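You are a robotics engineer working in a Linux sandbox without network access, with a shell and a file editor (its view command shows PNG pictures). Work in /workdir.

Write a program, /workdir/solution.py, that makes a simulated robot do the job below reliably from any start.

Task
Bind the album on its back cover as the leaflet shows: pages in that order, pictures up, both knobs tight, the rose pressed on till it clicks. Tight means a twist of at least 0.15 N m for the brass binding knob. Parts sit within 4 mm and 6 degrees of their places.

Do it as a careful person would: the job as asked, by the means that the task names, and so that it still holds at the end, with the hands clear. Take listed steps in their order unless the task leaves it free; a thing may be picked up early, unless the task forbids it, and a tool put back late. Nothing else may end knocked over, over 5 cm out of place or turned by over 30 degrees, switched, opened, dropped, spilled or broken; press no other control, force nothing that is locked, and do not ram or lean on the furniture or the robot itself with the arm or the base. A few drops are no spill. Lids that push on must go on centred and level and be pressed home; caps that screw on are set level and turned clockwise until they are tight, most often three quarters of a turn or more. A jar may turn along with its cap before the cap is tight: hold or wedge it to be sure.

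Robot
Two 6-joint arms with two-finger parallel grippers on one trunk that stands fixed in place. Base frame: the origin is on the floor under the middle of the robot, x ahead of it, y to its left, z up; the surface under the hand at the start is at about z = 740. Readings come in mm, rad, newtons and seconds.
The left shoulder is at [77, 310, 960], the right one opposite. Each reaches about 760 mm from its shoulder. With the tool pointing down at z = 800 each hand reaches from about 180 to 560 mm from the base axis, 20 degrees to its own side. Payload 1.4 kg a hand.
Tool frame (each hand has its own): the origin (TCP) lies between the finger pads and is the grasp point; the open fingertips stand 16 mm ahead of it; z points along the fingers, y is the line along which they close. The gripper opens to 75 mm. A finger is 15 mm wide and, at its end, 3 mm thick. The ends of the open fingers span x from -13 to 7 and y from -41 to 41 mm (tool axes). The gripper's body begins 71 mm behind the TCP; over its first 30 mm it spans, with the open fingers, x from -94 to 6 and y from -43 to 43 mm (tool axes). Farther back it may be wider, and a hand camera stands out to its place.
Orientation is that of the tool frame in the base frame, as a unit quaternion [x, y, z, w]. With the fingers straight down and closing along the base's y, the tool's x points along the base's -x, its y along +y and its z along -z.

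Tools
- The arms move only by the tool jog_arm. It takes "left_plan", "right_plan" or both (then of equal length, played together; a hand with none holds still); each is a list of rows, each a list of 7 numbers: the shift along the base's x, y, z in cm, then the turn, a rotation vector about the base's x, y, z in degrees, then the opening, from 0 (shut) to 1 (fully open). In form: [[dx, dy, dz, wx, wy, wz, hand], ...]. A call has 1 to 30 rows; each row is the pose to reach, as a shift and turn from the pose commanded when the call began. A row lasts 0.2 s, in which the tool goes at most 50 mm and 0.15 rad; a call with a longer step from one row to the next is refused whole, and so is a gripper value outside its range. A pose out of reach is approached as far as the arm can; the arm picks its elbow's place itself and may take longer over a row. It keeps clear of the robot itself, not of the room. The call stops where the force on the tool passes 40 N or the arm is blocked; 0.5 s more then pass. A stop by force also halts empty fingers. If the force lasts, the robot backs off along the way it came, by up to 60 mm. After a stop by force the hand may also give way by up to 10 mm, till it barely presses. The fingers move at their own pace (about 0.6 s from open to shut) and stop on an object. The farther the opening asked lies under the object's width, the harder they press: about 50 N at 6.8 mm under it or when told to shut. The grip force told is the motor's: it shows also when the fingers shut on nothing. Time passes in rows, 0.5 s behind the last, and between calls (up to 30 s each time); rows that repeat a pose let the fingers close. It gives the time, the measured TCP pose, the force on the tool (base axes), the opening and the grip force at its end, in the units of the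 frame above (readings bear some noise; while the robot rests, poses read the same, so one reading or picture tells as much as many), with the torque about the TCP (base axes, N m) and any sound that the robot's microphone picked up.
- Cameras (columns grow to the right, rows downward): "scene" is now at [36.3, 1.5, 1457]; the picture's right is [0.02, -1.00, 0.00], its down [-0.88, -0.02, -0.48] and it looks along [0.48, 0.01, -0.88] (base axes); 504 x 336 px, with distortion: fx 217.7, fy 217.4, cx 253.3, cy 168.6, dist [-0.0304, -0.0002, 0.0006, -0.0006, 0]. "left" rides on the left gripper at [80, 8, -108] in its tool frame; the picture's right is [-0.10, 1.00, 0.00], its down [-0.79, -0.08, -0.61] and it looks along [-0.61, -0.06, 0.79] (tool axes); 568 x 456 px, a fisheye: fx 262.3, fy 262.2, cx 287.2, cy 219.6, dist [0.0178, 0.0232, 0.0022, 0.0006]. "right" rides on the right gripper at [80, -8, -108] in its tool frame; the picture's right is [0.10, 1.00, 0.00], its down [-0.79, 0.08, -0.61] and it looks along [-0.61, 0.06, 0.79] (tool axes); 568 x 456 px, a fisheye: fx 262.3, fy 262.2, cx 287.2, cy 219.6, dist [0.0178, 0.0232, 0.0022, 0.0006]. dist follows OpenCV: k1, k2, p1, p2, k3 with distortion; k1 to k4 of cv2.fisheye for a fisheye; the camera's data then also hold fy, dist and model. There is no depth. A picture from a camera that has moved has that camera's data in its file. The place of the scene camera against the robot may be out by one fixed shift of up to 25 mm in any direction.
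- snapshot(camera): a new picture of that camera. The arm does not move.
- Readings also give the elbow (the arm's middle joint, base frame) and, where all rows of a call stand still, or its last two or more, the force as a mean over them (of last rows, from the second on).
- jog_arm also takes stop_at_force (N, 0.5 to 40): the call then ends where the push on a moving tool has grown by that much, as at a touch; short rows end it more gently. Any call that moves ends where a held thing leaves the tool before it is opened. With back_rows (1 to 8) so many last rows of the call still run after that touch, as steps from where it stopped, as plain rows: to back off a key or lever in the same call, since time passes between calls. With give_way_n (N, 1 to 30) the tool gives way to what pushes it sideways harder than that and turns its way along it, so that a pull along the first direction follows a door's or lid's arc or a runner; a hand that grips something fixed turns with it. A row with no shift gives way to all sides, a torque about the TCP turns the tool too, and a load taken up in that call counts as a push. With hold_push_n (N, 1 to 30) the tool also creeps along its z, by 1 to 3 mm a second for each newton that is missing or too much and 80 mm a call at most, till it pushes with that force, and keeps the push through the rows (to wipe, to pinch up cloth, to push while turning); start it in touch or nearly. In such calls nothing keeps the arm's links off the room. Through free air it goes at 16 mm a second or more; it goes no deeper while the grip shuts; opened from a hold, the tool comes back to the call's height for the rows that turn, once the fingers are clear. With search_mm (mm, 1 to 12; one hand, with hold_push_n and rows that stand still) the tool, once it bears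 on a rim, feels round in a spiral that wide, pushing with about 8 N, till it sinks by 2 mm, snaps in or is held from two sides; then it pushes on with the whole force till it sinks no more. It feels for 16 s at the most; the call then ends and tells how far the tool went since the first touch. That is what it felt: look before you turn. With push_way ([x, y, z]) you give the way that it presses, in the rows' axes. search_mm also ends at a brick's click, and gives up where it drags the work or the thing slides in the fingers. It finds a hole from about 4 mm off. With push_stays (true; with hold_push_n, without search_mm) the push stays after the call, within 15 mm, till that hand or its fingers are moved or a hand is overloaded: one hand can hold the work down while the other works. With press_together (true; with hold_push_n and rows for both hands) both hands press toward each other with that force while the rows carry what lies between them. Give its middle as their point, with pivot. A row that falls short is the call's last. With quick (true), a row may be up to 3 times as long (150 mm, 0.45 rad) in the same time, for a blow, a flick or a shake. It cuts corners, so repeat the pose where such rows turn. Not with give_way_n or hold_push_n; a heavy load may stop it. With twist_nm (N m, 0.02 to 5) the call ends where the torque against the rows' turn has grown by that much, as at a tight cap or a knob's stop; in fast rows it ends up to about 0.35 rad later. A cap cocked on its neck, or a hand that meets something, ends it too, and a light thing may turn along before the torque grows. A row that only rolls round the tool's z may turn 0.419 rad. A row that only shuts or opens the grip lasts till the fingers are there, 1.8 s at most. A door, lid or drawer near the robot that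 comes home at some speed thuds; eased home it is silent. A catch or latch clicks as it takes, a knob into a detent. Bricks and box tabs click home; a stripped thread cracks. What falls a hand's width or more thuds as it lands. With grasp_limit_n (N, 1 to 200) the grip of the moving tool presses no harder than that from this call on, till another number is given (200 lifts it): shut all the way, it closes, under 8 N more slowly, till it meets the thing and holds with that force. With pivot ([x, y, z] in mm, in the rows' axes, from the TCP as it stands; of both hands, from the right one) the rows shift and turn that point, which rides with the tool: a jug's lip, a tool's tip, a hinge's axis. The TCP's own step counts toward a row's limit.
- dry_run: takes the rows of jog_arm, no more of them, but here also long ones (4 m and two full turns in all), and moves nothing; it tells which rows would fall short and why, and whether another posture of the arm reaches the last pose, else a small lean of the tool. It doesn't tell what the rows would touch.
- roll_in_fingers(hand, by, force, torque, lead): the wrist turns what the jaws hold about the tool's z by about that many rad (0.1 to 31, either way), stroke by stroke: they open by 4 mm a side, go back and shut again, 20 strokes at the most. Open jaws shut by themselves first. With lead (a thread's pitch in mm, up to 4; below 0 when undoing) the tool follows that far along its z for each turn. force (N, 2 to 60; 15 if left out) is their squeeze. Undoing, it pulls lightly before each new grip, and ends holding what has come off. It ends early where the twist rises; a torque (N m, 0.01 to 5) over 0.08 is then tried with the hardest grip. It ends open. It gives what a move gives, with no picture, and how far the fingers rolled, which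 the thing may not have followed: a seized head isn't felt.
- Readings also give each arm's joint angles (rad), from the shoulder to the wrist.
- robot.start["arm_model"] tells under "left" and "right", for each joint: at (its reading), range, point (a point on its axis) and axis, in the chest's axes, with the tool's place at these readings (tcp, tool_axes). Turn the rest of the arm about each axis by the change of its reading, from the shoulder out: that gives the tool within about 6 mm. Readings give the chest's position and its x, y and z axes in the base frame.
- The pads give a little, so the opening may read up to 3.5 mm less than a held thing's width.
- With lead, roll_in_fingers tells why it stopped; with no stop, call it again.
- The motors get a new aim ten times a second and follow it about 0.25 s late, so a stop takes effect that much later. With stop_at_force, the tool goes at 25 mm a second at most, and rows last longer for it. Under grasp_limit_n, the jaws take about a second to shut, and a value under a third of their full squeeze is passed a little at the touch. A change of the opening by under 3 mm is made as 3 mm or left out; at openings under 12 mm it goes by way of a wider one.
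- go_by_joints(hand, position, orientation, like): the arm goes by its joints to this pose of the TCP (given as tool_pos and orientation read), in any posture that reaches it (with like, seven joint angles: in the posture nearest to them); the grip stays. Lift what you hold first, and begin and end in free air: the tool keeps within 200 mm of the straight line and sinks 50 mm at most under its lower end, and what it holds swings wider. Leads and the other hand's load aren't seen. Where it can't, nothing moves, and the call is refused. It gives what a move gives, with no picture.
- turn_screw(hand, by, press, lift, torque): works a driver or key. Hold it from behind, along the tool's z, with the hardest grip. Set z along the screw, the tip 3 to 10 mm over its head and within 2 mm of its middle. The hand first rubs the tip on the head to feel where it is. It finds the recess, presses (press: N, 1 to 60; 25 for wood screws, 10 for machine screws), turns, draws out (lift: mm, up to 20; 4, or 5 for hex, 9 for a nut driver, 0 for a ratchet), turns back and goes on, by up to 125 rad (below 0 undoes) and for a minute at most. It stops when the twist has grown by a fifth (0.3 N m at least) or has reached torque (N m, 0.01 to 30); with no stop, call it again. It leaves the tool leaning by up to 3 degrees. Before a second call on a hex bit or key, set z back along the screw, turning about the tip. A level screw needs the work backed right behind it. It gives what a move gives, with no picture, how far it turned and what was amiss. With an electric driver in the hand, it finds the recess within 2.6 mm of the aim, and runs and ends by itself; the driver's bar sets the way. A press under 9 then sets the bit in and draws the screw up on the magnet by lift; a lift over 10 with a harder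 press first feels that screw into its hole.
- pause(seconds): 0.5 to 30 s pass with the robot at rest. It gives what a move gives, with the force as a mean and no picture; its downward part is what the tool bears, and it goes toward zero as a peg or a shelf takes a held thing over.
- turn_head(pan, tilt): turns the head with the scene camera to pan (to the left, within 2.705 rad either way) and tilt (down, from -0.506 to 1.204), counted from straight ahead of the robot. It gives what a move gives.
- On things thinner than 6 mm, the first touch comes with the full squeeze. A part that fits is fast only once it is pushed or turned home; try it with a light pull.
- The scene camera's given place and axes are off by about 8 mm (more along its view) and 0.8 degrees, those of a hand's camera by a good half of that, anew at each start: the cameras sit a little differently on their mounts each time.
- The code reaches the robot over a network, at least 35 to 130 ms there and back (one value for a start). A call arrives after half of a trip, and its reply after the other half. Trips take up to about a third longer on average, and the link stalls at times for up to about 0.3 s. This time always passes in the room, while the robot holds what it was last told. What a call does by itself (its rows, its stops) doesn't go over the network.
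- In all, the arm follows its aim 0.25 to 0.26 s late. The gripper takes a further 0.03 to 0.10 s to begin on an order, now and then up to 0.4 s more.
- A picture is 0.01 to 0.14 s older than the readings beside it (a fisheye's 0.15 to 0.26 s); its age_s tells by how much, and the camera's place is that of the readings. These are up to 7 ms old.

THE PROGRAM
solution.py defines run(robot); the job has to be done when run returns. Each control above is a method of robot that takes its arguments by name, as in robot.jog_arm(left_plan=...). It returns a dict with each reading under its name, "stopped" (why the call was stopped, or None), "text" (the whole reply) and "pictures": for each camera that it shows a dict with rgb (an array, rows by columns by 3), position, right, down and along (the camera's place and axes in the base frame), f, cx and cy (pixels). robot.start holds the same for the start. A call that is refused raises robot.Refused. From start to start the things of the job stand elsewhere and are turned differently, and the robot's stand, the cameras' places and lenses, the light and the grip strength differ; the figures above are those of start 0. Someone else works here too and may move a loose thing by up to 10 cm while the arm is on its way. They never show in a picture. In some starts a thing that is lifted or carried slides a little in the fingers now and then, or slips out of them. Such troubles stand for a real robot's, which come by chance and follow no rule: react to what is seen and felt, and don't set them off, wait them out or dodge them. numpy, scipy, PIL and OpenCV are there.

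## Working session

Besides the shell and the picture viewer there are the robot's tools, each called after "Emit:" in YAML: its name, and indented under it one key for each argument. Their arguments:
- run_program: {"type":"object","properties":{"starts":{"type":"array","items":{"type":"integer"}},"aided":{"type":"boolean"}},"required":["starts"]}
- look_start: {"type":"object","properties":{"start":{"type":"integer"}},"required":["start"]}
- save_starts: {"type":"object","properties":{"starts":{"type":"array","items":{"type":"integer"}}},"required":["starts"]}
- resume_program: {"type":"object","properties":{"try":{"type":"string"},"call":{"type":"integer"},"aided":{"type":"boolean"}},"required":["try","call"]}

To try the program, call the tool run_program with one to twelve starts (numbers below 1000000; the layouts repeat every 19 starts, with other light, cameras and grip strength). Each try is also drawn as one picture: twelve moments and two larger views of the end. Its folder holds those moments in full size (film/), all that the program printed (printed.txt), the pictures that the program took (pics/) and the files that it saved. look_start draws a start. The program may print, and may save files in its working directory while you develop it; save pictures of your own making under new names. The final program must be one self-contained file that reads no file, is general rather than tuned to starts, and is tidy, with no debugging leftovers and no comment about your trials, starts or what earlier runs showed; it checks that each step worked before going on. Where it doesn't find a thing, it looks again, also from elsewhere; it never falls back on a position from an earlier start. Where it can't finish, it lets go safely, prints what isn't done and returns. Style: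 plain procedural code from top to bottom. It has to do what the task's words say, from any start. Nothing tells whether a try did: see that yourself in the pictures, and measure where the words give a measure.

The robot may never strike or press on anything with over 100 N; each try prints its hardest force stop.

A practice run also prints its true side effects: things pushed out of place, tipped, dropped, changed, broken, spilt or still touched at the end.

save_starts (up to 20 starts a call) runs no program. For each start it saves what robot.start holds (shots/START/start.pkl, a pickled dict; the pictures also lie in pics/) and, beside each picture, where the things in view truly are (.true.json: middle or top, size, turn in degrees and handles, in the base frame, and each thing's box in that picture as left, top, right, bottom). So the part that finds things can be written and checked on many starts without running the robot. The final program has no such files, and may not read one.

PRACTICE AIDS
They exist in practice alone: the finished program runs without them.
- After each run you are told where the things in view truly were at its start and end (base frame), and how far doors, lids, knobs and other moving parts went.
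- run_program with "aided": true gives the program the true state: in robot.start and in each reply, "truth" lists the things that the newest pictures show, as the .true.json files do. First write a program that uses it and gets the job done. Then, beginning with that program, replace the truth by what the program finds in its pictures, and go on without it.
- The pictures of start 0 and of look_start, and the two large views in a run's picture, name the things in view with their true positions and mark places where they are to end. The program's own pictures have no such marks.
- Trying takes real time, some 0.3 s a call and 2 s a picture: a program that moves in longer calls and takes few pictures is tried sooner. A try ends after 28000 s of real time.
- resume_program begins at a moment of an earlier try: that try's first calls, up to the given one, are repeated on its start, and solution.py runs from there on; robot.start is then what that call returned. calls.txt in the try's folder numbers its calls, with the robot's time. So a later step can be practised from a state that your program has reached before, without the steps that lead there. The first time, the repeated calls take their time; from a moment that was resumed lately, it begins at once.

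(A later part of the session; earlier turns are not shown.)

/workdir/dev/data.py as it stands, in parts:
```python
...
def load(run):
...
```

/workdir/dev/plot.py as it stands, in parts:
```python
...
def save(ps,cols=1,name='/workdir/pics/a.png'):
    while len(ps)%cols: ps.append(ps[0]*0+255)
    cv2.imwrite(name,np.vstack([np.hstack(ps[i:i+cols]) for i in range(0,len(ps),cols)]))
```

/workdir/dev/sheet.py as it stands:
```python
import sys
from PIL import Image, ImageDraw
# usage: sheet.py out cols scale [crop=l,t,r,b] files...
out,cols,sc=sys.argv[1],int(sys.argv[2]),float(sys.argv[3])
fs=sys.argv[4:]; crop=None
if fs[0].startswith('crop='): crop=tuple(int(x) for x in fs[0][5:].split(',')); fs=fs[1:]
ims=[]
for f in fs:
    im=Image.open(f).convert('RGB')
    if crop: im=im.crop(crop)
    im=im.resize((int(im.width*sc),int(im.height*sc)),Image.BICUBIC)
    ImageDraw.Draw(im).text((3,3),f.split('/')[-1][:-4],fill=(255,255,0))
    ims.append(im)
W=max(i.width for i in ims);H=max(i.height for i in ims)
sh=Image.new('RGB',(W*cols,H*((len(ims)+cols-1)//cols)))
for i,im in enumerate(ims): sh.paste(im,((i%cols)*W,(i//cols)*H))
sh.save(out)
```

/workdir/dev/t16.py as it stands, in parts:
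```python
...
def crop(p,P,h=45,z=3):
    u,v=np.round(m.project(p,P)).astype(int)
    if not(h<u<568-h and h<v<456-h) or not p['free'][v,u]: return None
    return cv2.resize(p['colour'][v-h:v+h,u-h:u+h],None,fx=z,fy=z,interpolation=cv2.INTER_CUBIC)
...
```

```bash
cd /workdir && cp -r src /tmp/src_bak_ctx6 && python3 dev/calls.py 030_start19 190 203 back ring | cut -c1-330; grep -n "^\[19[0-9] \|^\[20[0-9] " runs/030_start19/trace.txt | cut -c1-220; cat dev/calls.py
```

```text
190 l 7 rows to [ -0.7  -1.6 -20.   -0.    0.2  -0.3] op 0 | at [412.8  53.3 817.6] w 15.8 49.7 F [ 1.  -1.3  0.7] Mz 0.02   
191    [('wooden', [481, 65, 770], -157, 0), ('wooden', [418, 111, 752], -129, 0), ('wooden', [416, 61, 804], 55, 1), ('wooden', [417, 64, 759], 132, 0), ('wooden', [543, 111, 752], 146, 0), ('wooden', [481, 65, 759], 130, 0), ('back', [449, 1, 772], -90, 0)]
192 l 7 rows to [ 0.4  2.9 -0.6  0.4  0.4  0.3] op 0 | at [412.8  56.1 817.6] w 15.8 49.8 F [-0.3  0.1  0.4] Mz 0.01   
193    [('wooden', [481, 65, 770], -157, 0), ('wooden', [418, 111, 752], -129, 0), ('wooden', [416, 63, 804], 55, 0), ('wooden', [417, 64, 759], 132, 0), ('wooden', [543, 111, 752], 146, 0), ('wooden', [481, 65, 759], 130, 0), ('back', [449, 1, 772], -90, 0)]
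194 l 1 rows to [ 0.  0. -8.  0.  0.  0.] op 0 | at [413.2  55.6 808.9] w 15.8 50.0 F [-0.5 -0.3  0.4] Mz 0.02   
195    [('wooden', [481, 65, 770], -157, 0), ('wooden', [418, 111, 752], -129, 0), ('wooden', [417, 63, 796], 55, 0), ('wooden', [417, 64, 759], 132, 0), ('wooden', [543, 111, 752], 146, 0), ('wooden', [481, 65, 759], 130, 0), ('back', [449, 1, 772], -90, 0)]
196 l 1 rows to [ 0.  0. -7.  0.  0.  0.] op 0 | at [413.6  56.7 802. ] w 15.8 49.6 F [-0.3  0.7  0.9] Mz 0.03   
197    [('wooden', [481, 65, 770], -157, 0), ('wooden', [418, 111, 752], -129, 0), ('wooden', [417, 64, 789], 55, 0), ('wooden', [417, 64, 759], 132, 0), ('wooden', [543, 111, 752], 146, 0), ('wooden', [481, 65, 759], 130, 0), ('back', [449, 1, 772], -90, 0)]
198 l 2 rows to [  0.    0.  -19.8   0.    0.    0. ] op 0 | at [413.3  56.9 783.4] w 15.8 49.8 F [-0.2  0.1  1.9] Mz 0.01   
199 l 2 rows to [0. 0. 0. 0. 0. 0.] op 32 | at [413.4  57.  783.5] w 31.8 0.0 F [-0.2  0.2  1.1] Mz 0.0   
200 l 4 rows to [ 0.  0. 45.  0.  0.  0.] op 32 | at [414.7  52.1 786.9] w 31.8 0.1 F [-1.5  0.9  0.2] Mz -0.01 stopped in row 2 (left hand): the force on the tool passed i  
201    [('wooden', [481, 62, 767], -154, 2), ('wooden', [418, 111, 752], -129, 0), ('wooden', [418, 62, 772], -105, 1), ('wooden', [418, 62, 759], 137, 0), ('wooden', [543, 111, 752], 146, 0), ('wooden', [482, 62, 759], 146, 1), ('back', [450, -1, 772], -90, 0)]
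202 l 2 rows to [0. 0. 0. 0. 0. 0.] op 44 | at [414.5  52.2 786.8] w 43.8 0.1 F [0.5 0.  0. ] Mz 0.02   
203 l 4 rows to [ 0.  0. 45.  0.  0.  0.] op 44 | at [411.2  54.1 826.5] w 43.8 0.1 F [ 0.3 -0.3 -1.1] Mz 0.04   
284:[191 262s] cell [23.72 32.4  34.86] [0. 0. 0.]
285:[191 262s] look 52.98 [0.53 2.01 1.42 0.01 0.02 0.35] [0.83 0.84 0.82 0.2  0.2  0.2 ]
286:[191 262s] load ring [ 0.18  0.22 -0.02  0.02 -0.16 -0.  ] 0.85 0.28 True
287:[191 262s] miss [ 0.34  3.65 -0.75] 0.75 [ 1.  -1.3  0.7]
288:[193 264s] cell [22.93 32.77 33.85] [0. 0. 0.]
289:[193 264s] look 53.94 [0.01 0.38 0.52 0.01 0.07 0.07] [0.83 0.83 0.81 0.2  0.2  0.2 ]
290:[193 264s] load ring [ 0.1   0.21 -0.01  0.03 -0.15 -0.  ] 0.85 0.23 True
291:[193 264s] miss [ 0.15  0.36 -0.52] 0.31 [-0.3  0.1  0.4]
292:[195 266s] cell [23.44 33.38 34.56] [0. 0. 0.]
293:[195 266s] look 56.63 [0.21 0.38 1.05 0.   0.   0.  ] [0.83 0.83 0.82 0.2  0.2  0.2 ]
294:[195 266s] load ring [-0.02  0.11 -0.01  0.01 -0.02 -0.  ] 0.9 0.11 True
295:[195 266s] peck 0 44.4 [-0.   -0.65] 0.23 0.51 [-0.5 -0.3  0.4]
296:[197 267s] cell [22.31 31.92 34.02] [0. 0. 0.]
297:[197 267s] look 59.77 [0.12 0.19 0.14 0.04 0.06 0.  ] [0.83 0.83 0.82 0.2  0.2  0.2 ]
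298:[197 267s] load ring [ 0.11  0.18 -0.01  0.03 -0.09 -0.  ] 0.79 0.21 True
299:[197 267s] peck 1 37.23 [0.4  0.44] 0.22 0.41 [-0.3  0.7  0.9]
300:[200 270s] STOPPED stopped in row 2 (left hand): the force on the tool passed its limit at 40 N (the readings
301:[201 270s] cell [21.04 31.24 33.15] [0. 0. 0.]
302:[201 270s] look 59.27 [0.87 0.15 0.03 0.   0.14 0.02] [0.84 0.84 0.83 0.2  0.2  0.2 ]
303:[201 270s] is at ring [ 2.53 -2.84  0.    0.   -0.    0.  ] 0.78
304:[201 270s] SETBACK the ring isn't in its place
305:[205 277s] cell [21.04 30.91 32.08] [0. 0. 0.]
306:[205 277s] look 51.79 [0.46 0.07 0.5  0.02 0.13 0.28] [0.93 0.94 0.92 0.21 0.21 0.2 ]
307:[208 285s] cell [18.45 29.17 31.18] [0. 0. 0.]
308:[208 285s] look 49.5 [0.42 0.33 0.58 0.04 0.07 0.07] [0.89 0.89 0.87 0.21 0.21 0.2 ]
"""python3 dev/calls.py RUN a b [names…]: readings and truth per call"""
import sys,pickle,numpy as np
np.set_printoptions(precision=1,suppress=True,linewidth=220)
st,log=pickle.load(open(f'/workdir/runs/{sys.argv[1]}/log.pkl','rb'))
names=sys.argv[4:]
for i in range(int(sys.argv[2])-1,min(int(sys.argv[3]),len(log))):
    n,k,r=log[i]
    if isinstance(r,str): print(i+1,r[:100]); continue
    if n=='jog_arm':
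        h='left' if 'left_plan' in k else 'right'; rows=k[h+'_plan']
        print(i+1,h[0],len(rows),'rows to',np.array(rows[-1][:6])*[10,10,10,1,1,1],'op %.0f'%(rows[-1][6]*75),'| at',np.array(r[h+'_tool_pos']),'w',r[h+'_gripper_width'],r[h+'_gripper_force'],'F',np.array(r[h+'_force']),'Mz',r[h+'_moment'][2],(r['stopped'] or '')[:60],r.get('heard',''),'OOR'*('out of reach' in r['text']))
    elif names:
        print(i+1,'  ',[(t['name'].split()[0],[round(x) for x in t['centre']],round(t['yaw']),t['tilt']) for t in r.get('truth',[]) if any(w in t['name'] for w in names)])
```

```bash
cd /workdir && python3 - <<'E'
import pickle,numpy as np
st,log=pickle.load(open('runs/030_start19/log.pkl','rb'))
for i in (198,199):
    n,k,r=log[i]; print(k); print(r['text'][:1500]); print()
E
ls runs/030_start19 | head; ls runs/030_start19/pics | sed -n 95,110p; grep -n STEP runs/030_start19/trace.txt | head -8
```

```text
{'left_plan': [[0.0, 0.0, 0.0, 0.0, 0.0, 0.0, 0.4266666666666667], [0.0, 0.0, 0.0, 0.0, 0.0, 0.0, 0.4266666666666667]]}
t: 269.4
left_tool_pos: [413.4, 57.0, 783.5]
left_orientation: [0.485, 0.872, -0.036, 0.061]
left_force: [-0.2, 0.2, 1.1]
left_mean force: [-0.06, 0.2, 1.57]
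left_moment: [-0.03, 0.02, 0.0]
left_gripper_width: 31.8
left_gripper_force: 0.0
left_joint angles: [0.62, 0.819, 0.0, 1.456, 0.738, 1.513, -0.391]
left_elbow: [232.8, 176.1, 1140.1]
right_tool_pos: [278.0, -428.9, 958.1]
right_orientation: [0.194, 0.981, 0.011, -0.004]
right_force: [0.1, 0.3, -0.2]
right_mean force: [-0.05, -0.01, 0.0]
right_moment: [-0.02, 0.03, -0.01]
right_gripper_width: 74.9
right_gripper_force: 0.0
right_joint angles: [-0.524, 0.112, 0.0, 1.798, 1.248, 1.552, -0.133]
right_elbow: [103.1, -325.1, 1221.9]
left joints allow a turn about the tool's z of: [1.571, -2.443]
chest position: [-0.0, -0.2, 960.0]
chest axes: [[1.0, 0.0, 0.0], [0.0, 1.0, 0.0], [0.0, 0.0, 1.0]]
head pan, tilt: [0.148, 1.002]

{'left_plan': [[0.0, 0.0, 1.125, 0.0, 0.0, 0.0, 0.4266666666666667], [0.0, 0.0, 2.25, 0.0, 0.0, 0.0, 0.4266666666666667], [0.0, 0.0, 3.375, 0.0, 0.0, 0.0, 0.4266666666666667], [0.0, 0.0, 4.5, 0.0, 0.0, 0.0, 0.4266666666666667]]}
t: 270.2
left_tool_pos: [414.7, 52.1, 786.9]
left_orientation: [0.485, 0.871, -0.043, 0.068]
left_force: [-1.5, 0.9, 0.2]
left_moment: [0.01, 0.02, -0.01]
left_gripper_width: 31.8
left_gripper_force: 0.1
left_joint angles: [0.621, 0.812, 0.0, 1.454, 0.733, 1.501, -0.389]
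left_elbow: [232.1, 177.0, 1141.9]
right_tool_pos: [278.0, -429.2, 958.1]
right_orientation: [0.194, 0.981, 0.011, -0.004]
right_force: [0.4, 0.5, -0.1]
right_moment: [0.04, -0.03, 0.03]
right_gripper_width: 74.9
right_gripper_force: 0.0
right_joint angles: [-0.524, 0.112, 0.0, 1.798, 1.248, 1.553, -0.133]
right_elbow: [103.1, -325.1, 1221.9]
left joints allow a turn about the tool's z of: [1.571, -2.443]
chest position: [-0.0, -0.2, 960.0]
chest axes: [[1.0, 0.0, 0.0], [0.0, 1.0, 0.0], [0.0, 0.0, 1.0]]
head pan, tilt: [0.148, 1.002]
stops so far: 1, the hardest at 40 N
stopped in row 2 (left hand): the force on the tool passed its limit at 40 N (the readings are from after the stop); the commanded pose is now the measured one

calls.txt
film
film.png
log.pkl
pics
printed.txt
solution.py
trace.txt
122_left.json
122_left.png
125_left.json
125_left.png
127_left.json
127_left.png
130_left.json
130_left.png
132_left.json
132_left.png
134_left.json
134_left.png
136_left.json
136_left.png
138_left.json
138_left.png
32:[35 71s] STEP red page right [10.  0.] 3.1 False [ 372.  -165.5  748. ]
83:[64 108s] STEP ring left [5. 0.] 0.53 False [294.7 -20.4 748. ]
136:[96 147s] STEP ring left [5. 0.] 0.53 False [303.88 111.09 748.  ]
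173:[120 176s] STEP teal page left [15.  0.] 3.45 False [339.  215.5 748. ]
226:[151 210s] STEP ring left [5. 0.] 0.52 False [313.  340.5 748. ]
267:[177 240s] STEP ring left [5. 0.] 0.53 False [520.28 172.39 748.  ]
321:[211 293s] STEP ring right [15.   2.5] 14.72 True [499.37 -71.92 764.91]
339:[229 351s] STEP ring left [5. 0.] 0.54 False [413.43 106.24 748.  ]
```

```bash
cd /workdir && ls runs/030_start19/pics | grep -E "^(19|20)" | grep png; python3 dev/sheet.py /tmp/s.png 2 1.4 runs/030_start19/pics/197_left.png runs/030_start19/pics/201_left.png
```

```text
190_left.png
193_left.png
195_left.png
197_left.png
199_left.png
201_left.png
205_left.png
209_left.png
```

View /tmp/s.png

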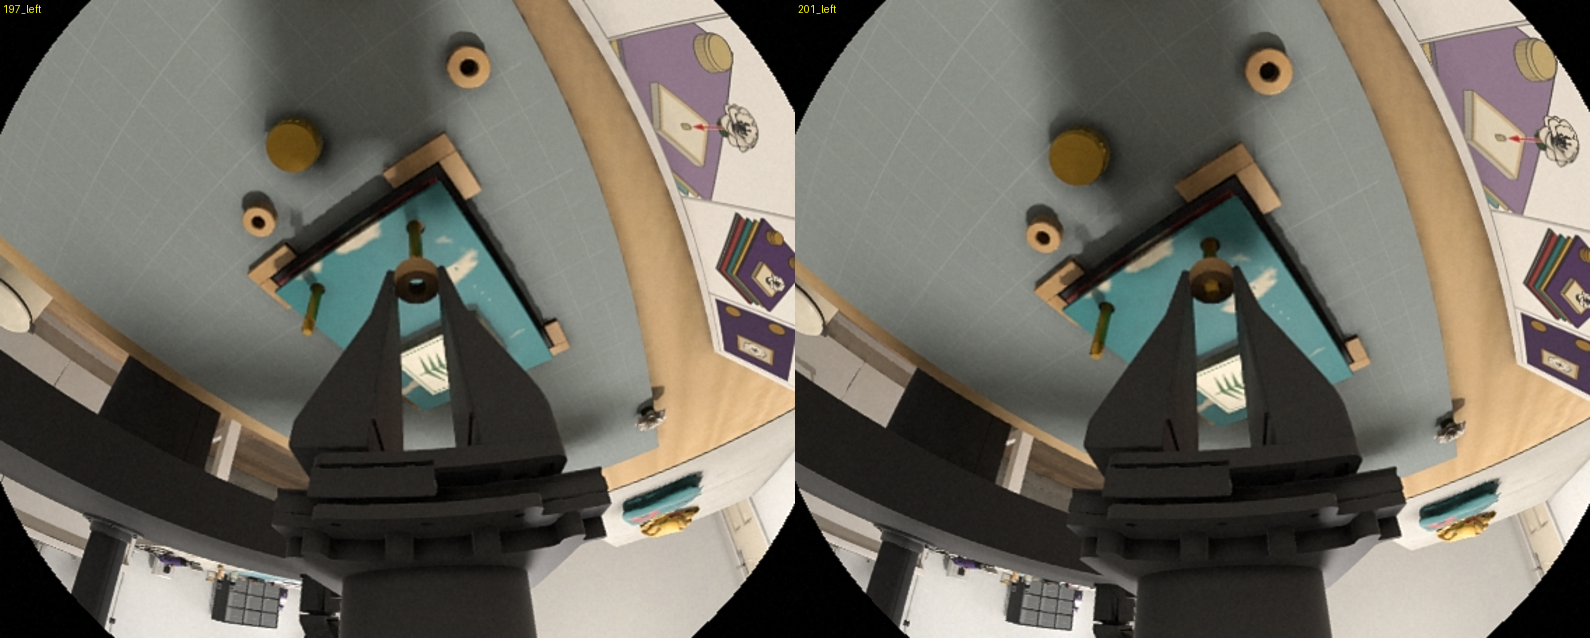

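```bash
cd /workdir && python3 dev/sheet.py /tmp/s.png 2 1.4 runs/030_start19/pics/205_left.png runs/030_start19/pics/209_left.png; sed -n 198,208p runs/030_start19/calls.txt | cut -c1-200
```

```text
198 268.0 s jog_arm
199 269.4 s jog_arm
200 270.2 s jog_arm
201 270.3 s snapshot
202 271.6 s jog_arm
203 272.9 s jog_arm
204 276.7 s jog_arm
205 276.8 s snapshot
206 283.7 s jog_arm
207 285.0 s jog_arm
208 285.1 s snapshot
```

View /tmp/s.png

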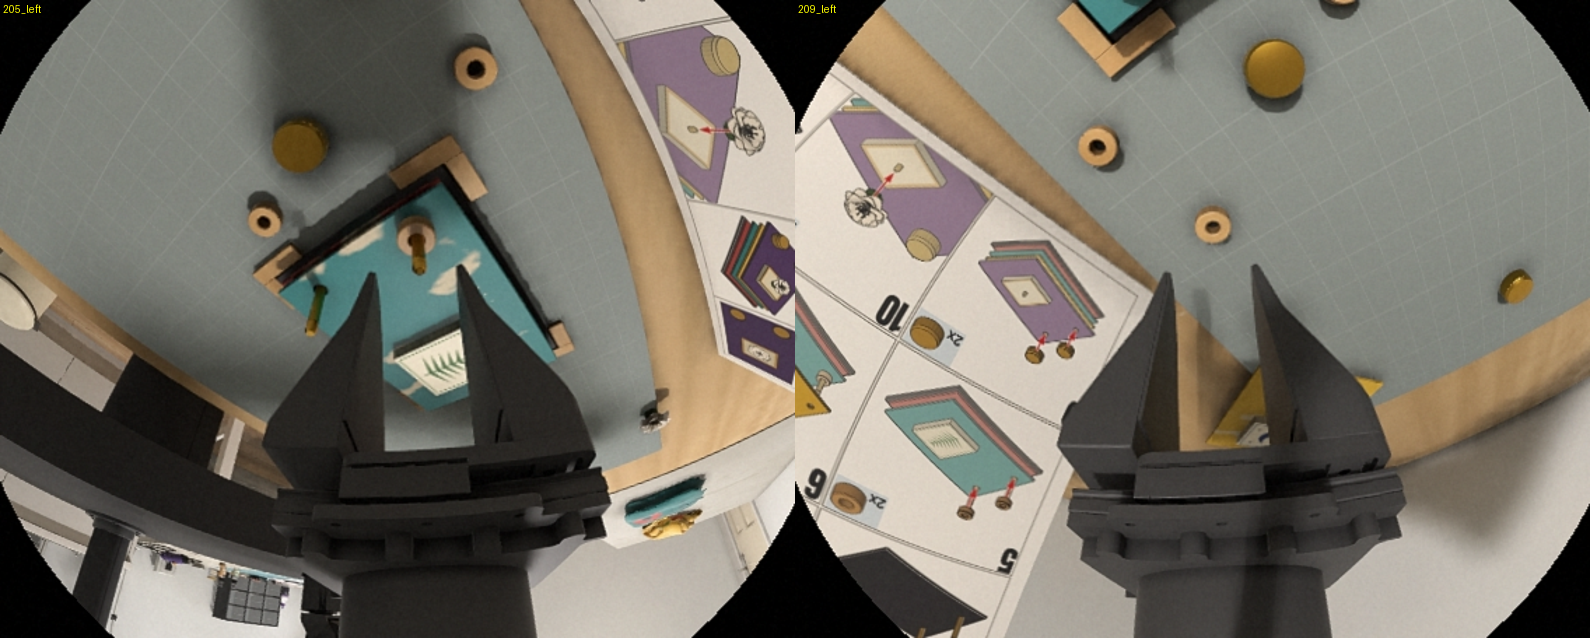

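```bash
cd /workdir && cat > dev/pic.py <<'E'
"""python3 dev/pic.py RUN cols scale [crop=l,t,r,b] call…  -> /tmp/s.png (pictures by log index)"""
import sys,pickle,numpy as np,cv2
from PIL import Image
st,log=pickle.load(open(f'/workdir/runs/{sys.argv[1]}/log.pkl','rb'))
cols,scale=int(sys.argv[2]),float(sys.argv[3]); a=sys.argv[4:]; crop=None
if a[0].startswith('crop='): crop=[int(x) for x in a.pop(0)[5:].split(',')]
ims=[]
for c in a:
    n,k,r=log[int(c)-1]
    im=r['pictures'][k['camera']]['rgb']
    if crop: im=im[crop[1]:crop[3],crop[0]:crop[2]]
    im=cv2.resize(np.ascontiguousarray(im),None,fx=scale,fy=scale,interpolation=cv2.INTER_CUBIC)
    cv2.putText(im,c,(4,16),0,0.5,(255,255,0),1); ims.append(im)
while len(ims)%cols: ims.append(0*ims[0])
Image.fromarray(np.vstack([np.hstack(ims[i:i+cols]) for i in range(0,len(ims),cols)])).save('/tmp/s.png')
E
python3 dev/pic.py 030_start19 2 1.4 197 201
```

```text
(no output)
```

View /tmp/s.png

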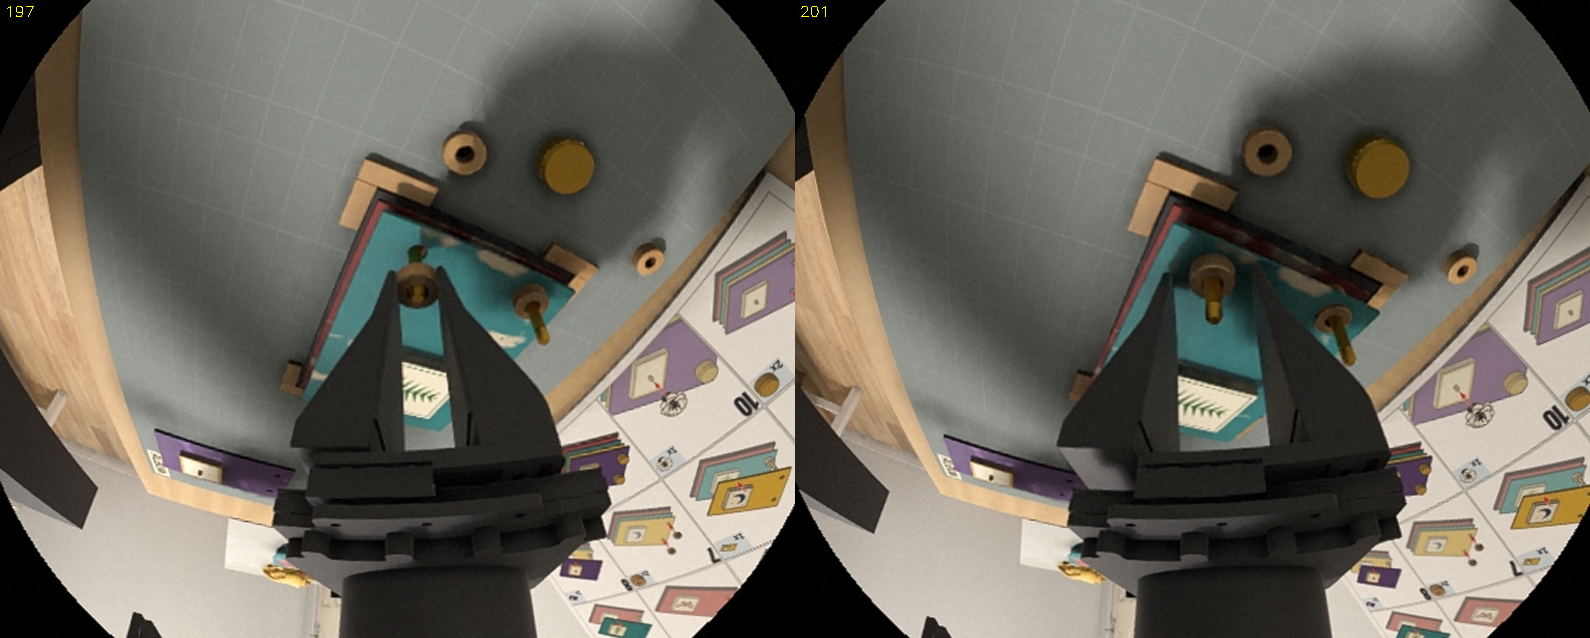

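```bash
cd /workdir && python3 - <<'E'
import pickle,numpy as np
st,log=pickle.load(open('runs/030_start19/log.pkl','rb'))
for i in (169,171,173,175,177,195,197,201,205,208,211):
    n,k,r=log[i-1]
    if n!='snapshot': continue
    print(i,[(t['name'][:8],np.round(t['centre'],1).tolist(),round(t['yaw'],1),t['tilt']) for t in r.get('truth',[]) if abs(t['centre'][0]-450)<45 and abs(t['centre'][1]-20)<55])
print(r['truth'][0])
E
python3 dev/calls.py 030_start19 168 176 | cut -c1-200; python3 dev/pic.py 030_start19 2 3 crop=180,100,460,330 197 201
```

```text
169 [('red albu', [449.0, 0.0, 757.0], -90.0, 0), ('wooden s', [482.0, 63.0, 804.0], -157.0, 0), ('teal alb', [451.0, 1.0, 768.0], -90.0, 0), ('wooden s', [418.0, 64.0, 759.0], 131.0, 0), ('wooden s', [482.0, 64.0, 759.0], 130.0, 0), ('back cov', [450.0, 0.0, 772.0], -90.0, 0)]
171 [('red albu', [449.0, 0.0, 757.0], -90.0, 0), ('wooden s', [481.0, 64.0, 795.0], -157.0, 0), ('teal alb', [451.0, 1.0, 768.0], -90.0, 0), ('wooden s', [418.0, 64.0, 759.0], 131.0, 0), ('wooden s', [482.0, 64.0, 759.0], 130.0, 0), ('back cov', [450.0, 0.0, 772.0], -90.0, 0)]
173 [('red albu', [449.0, 0.0, 757.0], -90.0, 0), ('wooden s', [482.0, 63.0, 788.0], -157.0, 0), ('teal alb', [451.0, 1.0, 768.0], -90.0, 0), ('wooden s', [418.0, 64.0, 759.0], 131.0, 0), ('wooden s', [482.0, 64.0, 759.0], 130.0, 0), ('back cov', [450.0, 0.0, 772.0], -90.0, 0)]
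177 [('red albu', [448.0, 1.0, 757.0], -90.0, 0), ('wooden s', [481.0, 65.0, 770.0], -157.0, 0), ('teal alb', [451.0, 2.0, 768.0], -89.0, 0), ('wooden s', [417.0, 64.0, 759.0], 132.0, 0), ('wooden s', [481.0, 65.0, 759.0], 130.0, 0), ('back cov', [449.0, 1.0, 772.0], -90.0, 0)]
195 [('red albu', [448.0, 1.0, 757.0], -90.0, 0), ('wooden s', [481.0, 65.0, 770.0], -157.0, 0), ('teal alb', [451.0, 2.0, 768.0], -89.0, 0), ('wooden s', [417.0, 63.0, 796.0], 55.0, 0), ('wooden s', [417.0, 64.0, 759.0], 132.0, 0), ('wooden s', [481.0, 65.0, 759.0], 130.0, 0), ('back cov', [449.0, 1.0, 772.0], -90.0, 0)]
197 [('red albu', [448.0, 1.0, 757.0], -90.0, 0), ('wooden s', [481.0, 65.0, 770.0], -157.0, 0), ('teal alb', [451.0, 2.0, 768.0], -89.0, 0), ('wooden s', [417.0, 64.0, 789.0], 55.0, 0), ('wooden s', [417.0, 64.0, 759.0], 132.0, 0), ('wooden s', [481.0, 65.0, 759.0], 130.0, 0), ('back cov', [449.0, 1.0, 772.0], -90.0, 0)]
201 [('red albu', [447.0, -1.0, 757.0], -92.0, 0), ('wooden s', [481.0, 62.0, 767.0], -154.0, 2), ('teal alb', [448.0, -1.0, 770.0], -91.0, 1), ('wooden s', [418.0, 62.0, 772.0], -105.0, 1), ('wooden s', [418.0, 62.0, 759.0], 137.0, 0), ('wooden s', [482.0, 62.0, 759.0], 146.0, 1), ('back cov', [450.0, -1.0, 772.0], -90.0, 0)]
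205 [('red albu', [447.0, -1.0, 757.0], -92.0, 0), ('wooden s', [482.0, 62.0, 767.0], -154.0, 3), ('teal alb', [448.0, -1.0, 770.0], -92.0, 2), ('wooden s', [418.0, 62.0, 773.0], -105.0, 2), ('wooden s', [418.0, 62.0, 759.0], 137.0, 0), ('wooden s', [482.0, 62.0, 759.0], 147.0, 1), ('back cov', [450.0, -1.0, 772.0], -90.0, 0)]
208 [('red albu', [447.0, -1.0, 757.0], -92.0, 0), ('wooden s', [482.0, 62.0, 767.0], -154.0, 3), ('teal alb', [448.0, -1.0, 770.0], -92.0, 2), ('wooden s', [418.0, 62.0, 773.0], -105.0, 2), ('wooden s', [418.0, 62.0, 759.0], 137.0, 0), ('wooden s', [482.0, 62.0, 759.0], 147.0, 1), ('back cov', [450.0, -1.0, 772.0], -90.0, 0)]
211 [('red albu', [447.0, -1.0, 757.0], -92.0, 0), ('wooden s', [482.0, 62.0, 767.0], -154.0, 3), ('teal alb', [448.0, -1.0, 770.0], -92.0, 2), ('wooden s', [418.0, 62.0, 773.0], -105.0, 2), ('wooden s', [418.0, 62.0, 759.0], 137.0, 0), ('wooden s', [482.0, 62.0, 759.0], 147.0, 1), ('back cov', [450.0, -1.0, 772.0], -90.0, 0)]
{'name': 'red album page', 'centre': [447.0, -1.0, 757.0], 'size': [152.0, 108.0, 11.0], 'yaw': -92.0, 'tilt': 0, 'foot_top_z': [752.0, 763.0]}
168 l 7 rows to [-0.3  0.7  0.4  0.  -0.1  0. ] op 0 | at [479.2  55.8 818.4] w 16.6 49.4 F [-0.5 -0.2  0. ] Mz 0.02   
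170 l 1 rows to [ 0.   0.  -8.1  0.   0.   0. ] op 0 | at [478.6  56.1 810. ] w 16.6 50.7 F [ 1.1 -0.7  0. ] Mz 0.04   
172 l 1 rows to [ 0.  0. -7.  0.  0.  0.] op 0 | at [479.6  55.3 802.3] w 16.6 50.4 F [-0.3 -0.1  0.2] Mz 0.03   
174 l 2 rows to [  0.    0.  -19.7   0.    0.    0. ] op 0 | at [479.3  56.5 783.9] w 16.6 49.5 F [-1.3 -0.2  2. ] Mz 0.02   
175 l 2 rows to [0. 0. 0. 0. 0. 0.] op 32 | at [481.4  54.9 784.9] w 31.7 0.0 F [ 0.6 -0.5  1.2] Mz -0.01   
176 l 4 rows to [ 0.  0. 45.  0.  0.  0.] op 32 | at [477.5  57.8 820.3] w 31.7 0.1 F [-0.4 -0.6  0.2] Mz -0.02   
```

View /tmp/s.png

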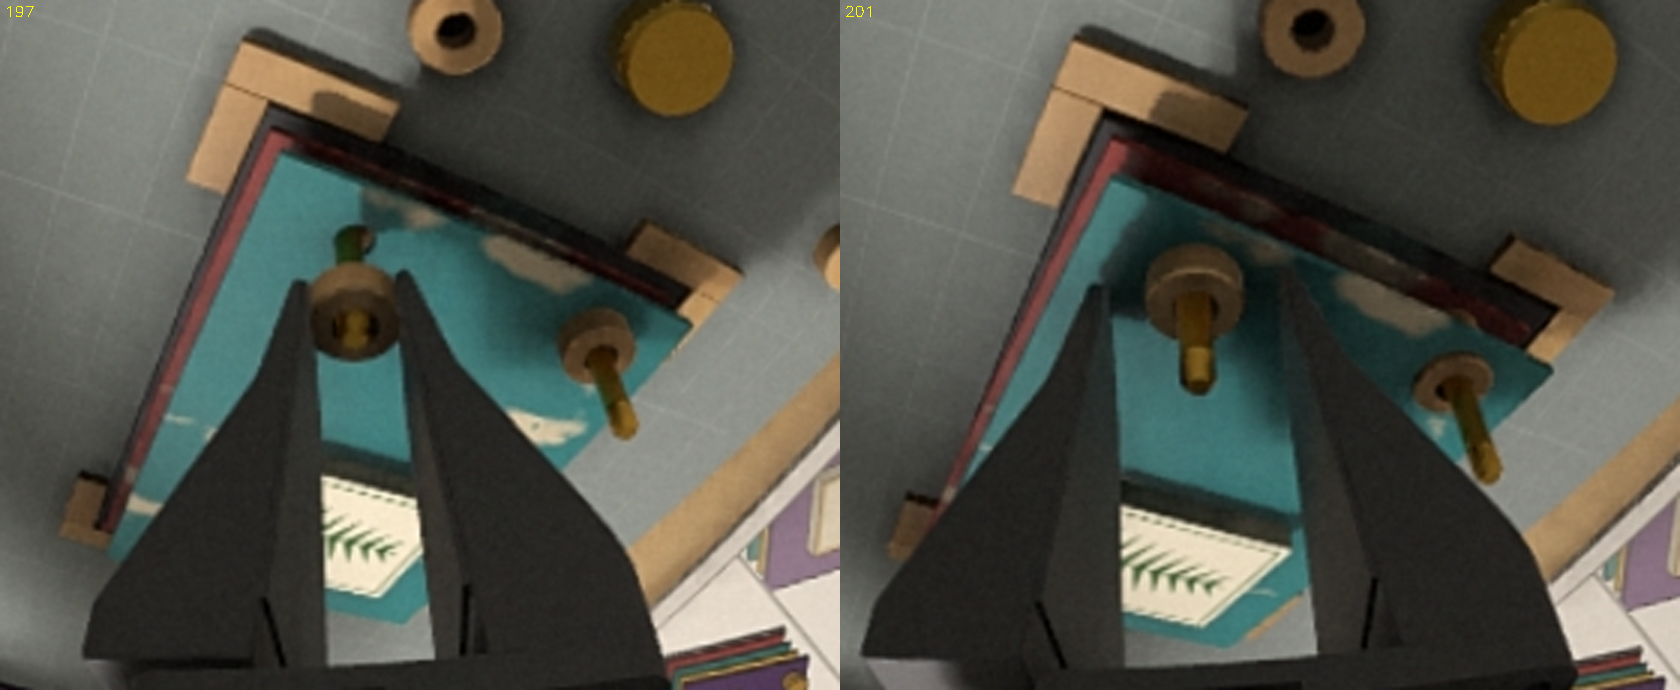

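```bash
cd /workdir && n=$(grep -n "STEP rose" runs/030_start24/trace.txt | head -1 | cut -d: -f1); tail -n +$((n-12)) runs/030_start24/trace.txt | grep -v " cell \| look " | head -75 | cut -c1-200
```

```text
[620 1045s] is at knob [ 0.13  0.31  0.   -0.   -0.    0.  ] 0.83
[620 1045s] is at knob [ 0.11  0.17 -0.   -0.   -0.    0.  ] 0.92
[620 1045s] cover [ 2.63  2.44 -0.72 -0.13  0.   -0.51] 0.79 [np.True_, np.True_]
[628 1068s] measured rose [ 459.45 -345.81  748.  ] 0.0 0.0 0.96
[628 1068s] STEP rose right [15.  0.] 2.03 False [ 459.45 -345.81  748.  ]
[630 1074s] measured rose [ 455.62 -341.98  748.  ] 0.0 0.0 0.71
[632 1076s] measured rose [ 453.94 -340.94  748.  ] 0.0 0.0 0.45
[632 1076s] grip miss [-2.44  1.99  1.17 -0.29  0.3   0.28] [-0.3  0.7 -0.1]
[634 1079s] STOPPED stopped in row 2 (right hand): the force on the tool passed its limit at 40 N (the reading
[635 1079s] shut [ 7.6  -1.18  9.37 -0.64 -1.61 -0.12] [-1.07  0.25  4.51] 11.4
[635 1079s] SETBACK the fingers missed the rose
[644 1097s] measured rose [ 467.29 -340.31  740.  ] 0.0 0.0 0.82
[644 1097s] STEP rose right [15.  0.] 2.03 False [ 467.29 -340.31  740.  ]
[646 1100s] measured rose [ 470.54 -337.12  740.  ] 0.0 0.0 0.88
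[648 1103s] measured rose [ 470.92 -335.78  740.  ] 0.0 0.0 0.74
[648 1103s] grip miss [-0.48  2.12  0.12 -0.08  0.51  0.25] [0.3 0.2 0.8]
[651 1105s] shut [-2.   -0.06 -1.51 -0.04  0.38  0.05] [-0.64 -0.09  0.07] 34.0
[657 1114s] miss [-1.4   0.92 -0.52] 0.19 [0.3 0.1 0.8]
[659 1116s] miss [-1.01 -0.01 -0.18] 0.11 [ 0.2 -0.2  0.1]
[661 1118s] miss [-0.22  0.66  1.08] 0.12 [-1.6 -0.1  0.7]
[663 1119s] peck 0 50.27 [-0.43  0.41] 0.15 0.17 [-1.7 -2.4  0. ]
[665 1122s] press 5 [-0.76 -0.29  4.99] 0
[666 1124s] press 10 [ 0.22  0.45 11.33] 0
[667 1125s] press 15 [-1.67 -1.2  15.88] 0
[668 1127s] press 20 [-1.49 -0.03 20.96] 0
[669 1129s] press 25 [-1.89 -0.92 26.5 ] 0
[670 1130s] press 30 [-1.46 -0.66 30.68] 0
[671 1132s] press 35 [-2.3  -0.65 35.79] 0
[675 1139s] is at rose [-0.57 -1.24 -0.    0.    0.   15.2 ] 0.84
[675 1139s] album [-0.82  0.67] -0.21 1.0
[679 1150s] regrip [-1.47 -2.4  -4.54 -0.    0.64 -0.12] [0.2 0.8 1.6]
[681 1151s] regrip [ 0.04 -4.97  3.21 -0.72 -0.13 -0.23] [-0.5  2.1 -0.4]
[683 1152s] regrip [-0.01 -4.52  2.97 -0.73 -0.27 -0.32] [-0.2  1.7  0.7]
[685 1154s] regrip [-0.12 -2.46  0.46 -0.76 -0.28 -0.12] [0.6 1.6 0.6]
[687 1155s] regrip [ 0.03 -2.08  0.25 -0.67 -0.31  0.03] [ 2.5 -0.3  0. ]
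[691 1160s] SETBACK the rose doesn't click
[694 1164s] regrip [-1.4   0.32 -2.54  0.28  0.49 -0.13] [ 0.3 -0.3  0.8]
[696 1165s] regrip [ 0.09  0.8  -0.13  0.51  0.16 -0.11] [-1.6  0.9  0.6]
[700 1170s] SETBACK the rose doesn't click
[703 1173s] regrip [-1.01  0.5  -2.82  0.07  0.55 -0.05] [-0.4  0.7  0.6]
[705 1174s] regrip [ 0.98  0.59  1.71  0.05 -0.25 -0.03] [-0.6  0.1  0. ]
[709 1180s] SETBACK the rose doesn't click
[712 1183s] regrip [-1.5  -0.91 -2.26  0.14  0.43 -0.07] [-0.4  0.5 -0.1]
[714 1184s] regrip [-1.01 -1.11  0.71  0.04  0.27 -0.14] [-1.6  1.5  0.5]
[718 1189s] SETBACK the rose doesn't click
[721 1192s] regrip [-1.65 -0.18 -2.31  0.4   0.25 -0.14] [0.4 0.1 0.4]
[723 1193s] regrip [-0.34 -0.93  1.1   0.18 -0.14 -0.13] [-0.2 -0.8  0.2]
[727 1199s] SETBACK the rose doesn't click
[730 1202s] regrip [-1.46 -0.5  -2.02  0.19  0.46 -0.2 ] [-0.1  1.   0.8]
[732 1203s] regrip [-0.68  0.06 -0.01  0.18  0.46 -0.19] [ 0.4 -0.8  0.3]
[736 1208s] SETBACK the rose doesn't click
[739 1211s] regrip [-2.13  0.36 -2.3   0.27  0.38 -0.13] [-0.2 -0.1  1. ]
[741 1213s] regrip [-0.1  -0.87  0.86  0.17  0.16 -0.12] [-1.2  0.6  0.1]
[745 1218s] SETBACK the rose doesn't click
[748 1221s] regrip [-2.16  0.2  -2.1   0.21  0.2  -0.24] [-1.1  1.1  0. ]
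[750 1223s] regrip [-0.23 -0.88  1.06  0.1  -0.02 -0.26] [-0.1 -0.8 -0.1]
[754 1228s] SETBACK the rose doesn't click
[757 1231s] regrip [-0.92 -0.5  -1.8   0.17  0.24 -0.28] [-0.1 -0.3  0.2]
[759 1232s] regrip [-0.69 -0.35  0.41  0.2   0.01 -0.02] [0.1 0.9 0.5]
[763 1238s] SETBACK the rose doesn't click
[766 1241s] regrip [-0.56  0.47 -3.91  0.4   0.46  0.05] [-0.2 -0.5  0.1]
[768 1242s] regrip [ 0.83 -0.22  1.2   0.08 -0.09  0.03] [-0.3  0.9  0.2]
[772 1247s] SETBACK the rose doesn't click
[775 1250s] regrip [-1.41  0.59 -2.21  0.36  0.6  -0.05] [ 0.4 -0.3 -0.1]
[777 1252s] regrip [ 0.31 -0.19  0.48  0.02  0.01 -0.03] [-0.5  0.2 -0.4]
[781 1257s] SETBACK the rose doesn't click
[784 1260s] regrip [-0.67 -0.03 -1.83  0.2   0.51 -0.09] [0.4 0.2 0.6]
[786 1261s] regrip [ 1.41  0.06  1.82  0.22 -0.2  -0.06] [-0.2  0.6  0.1]
[790 1266s] SETBACK the rose doesn't click
[793 1270s] regrip [-0.78 -0.59 -2.5   0.24  0.18 -0.34] [0.1 0.2 1.2]
[795 1271s] regrip [ 0.22 -0.33 -0.53  0.19  0.08 -0.34] [-0.7  0.1 -0.2]
[799 1276s] SETBACK the rose doesn't click
[801 1282s] cpu 89.67
```

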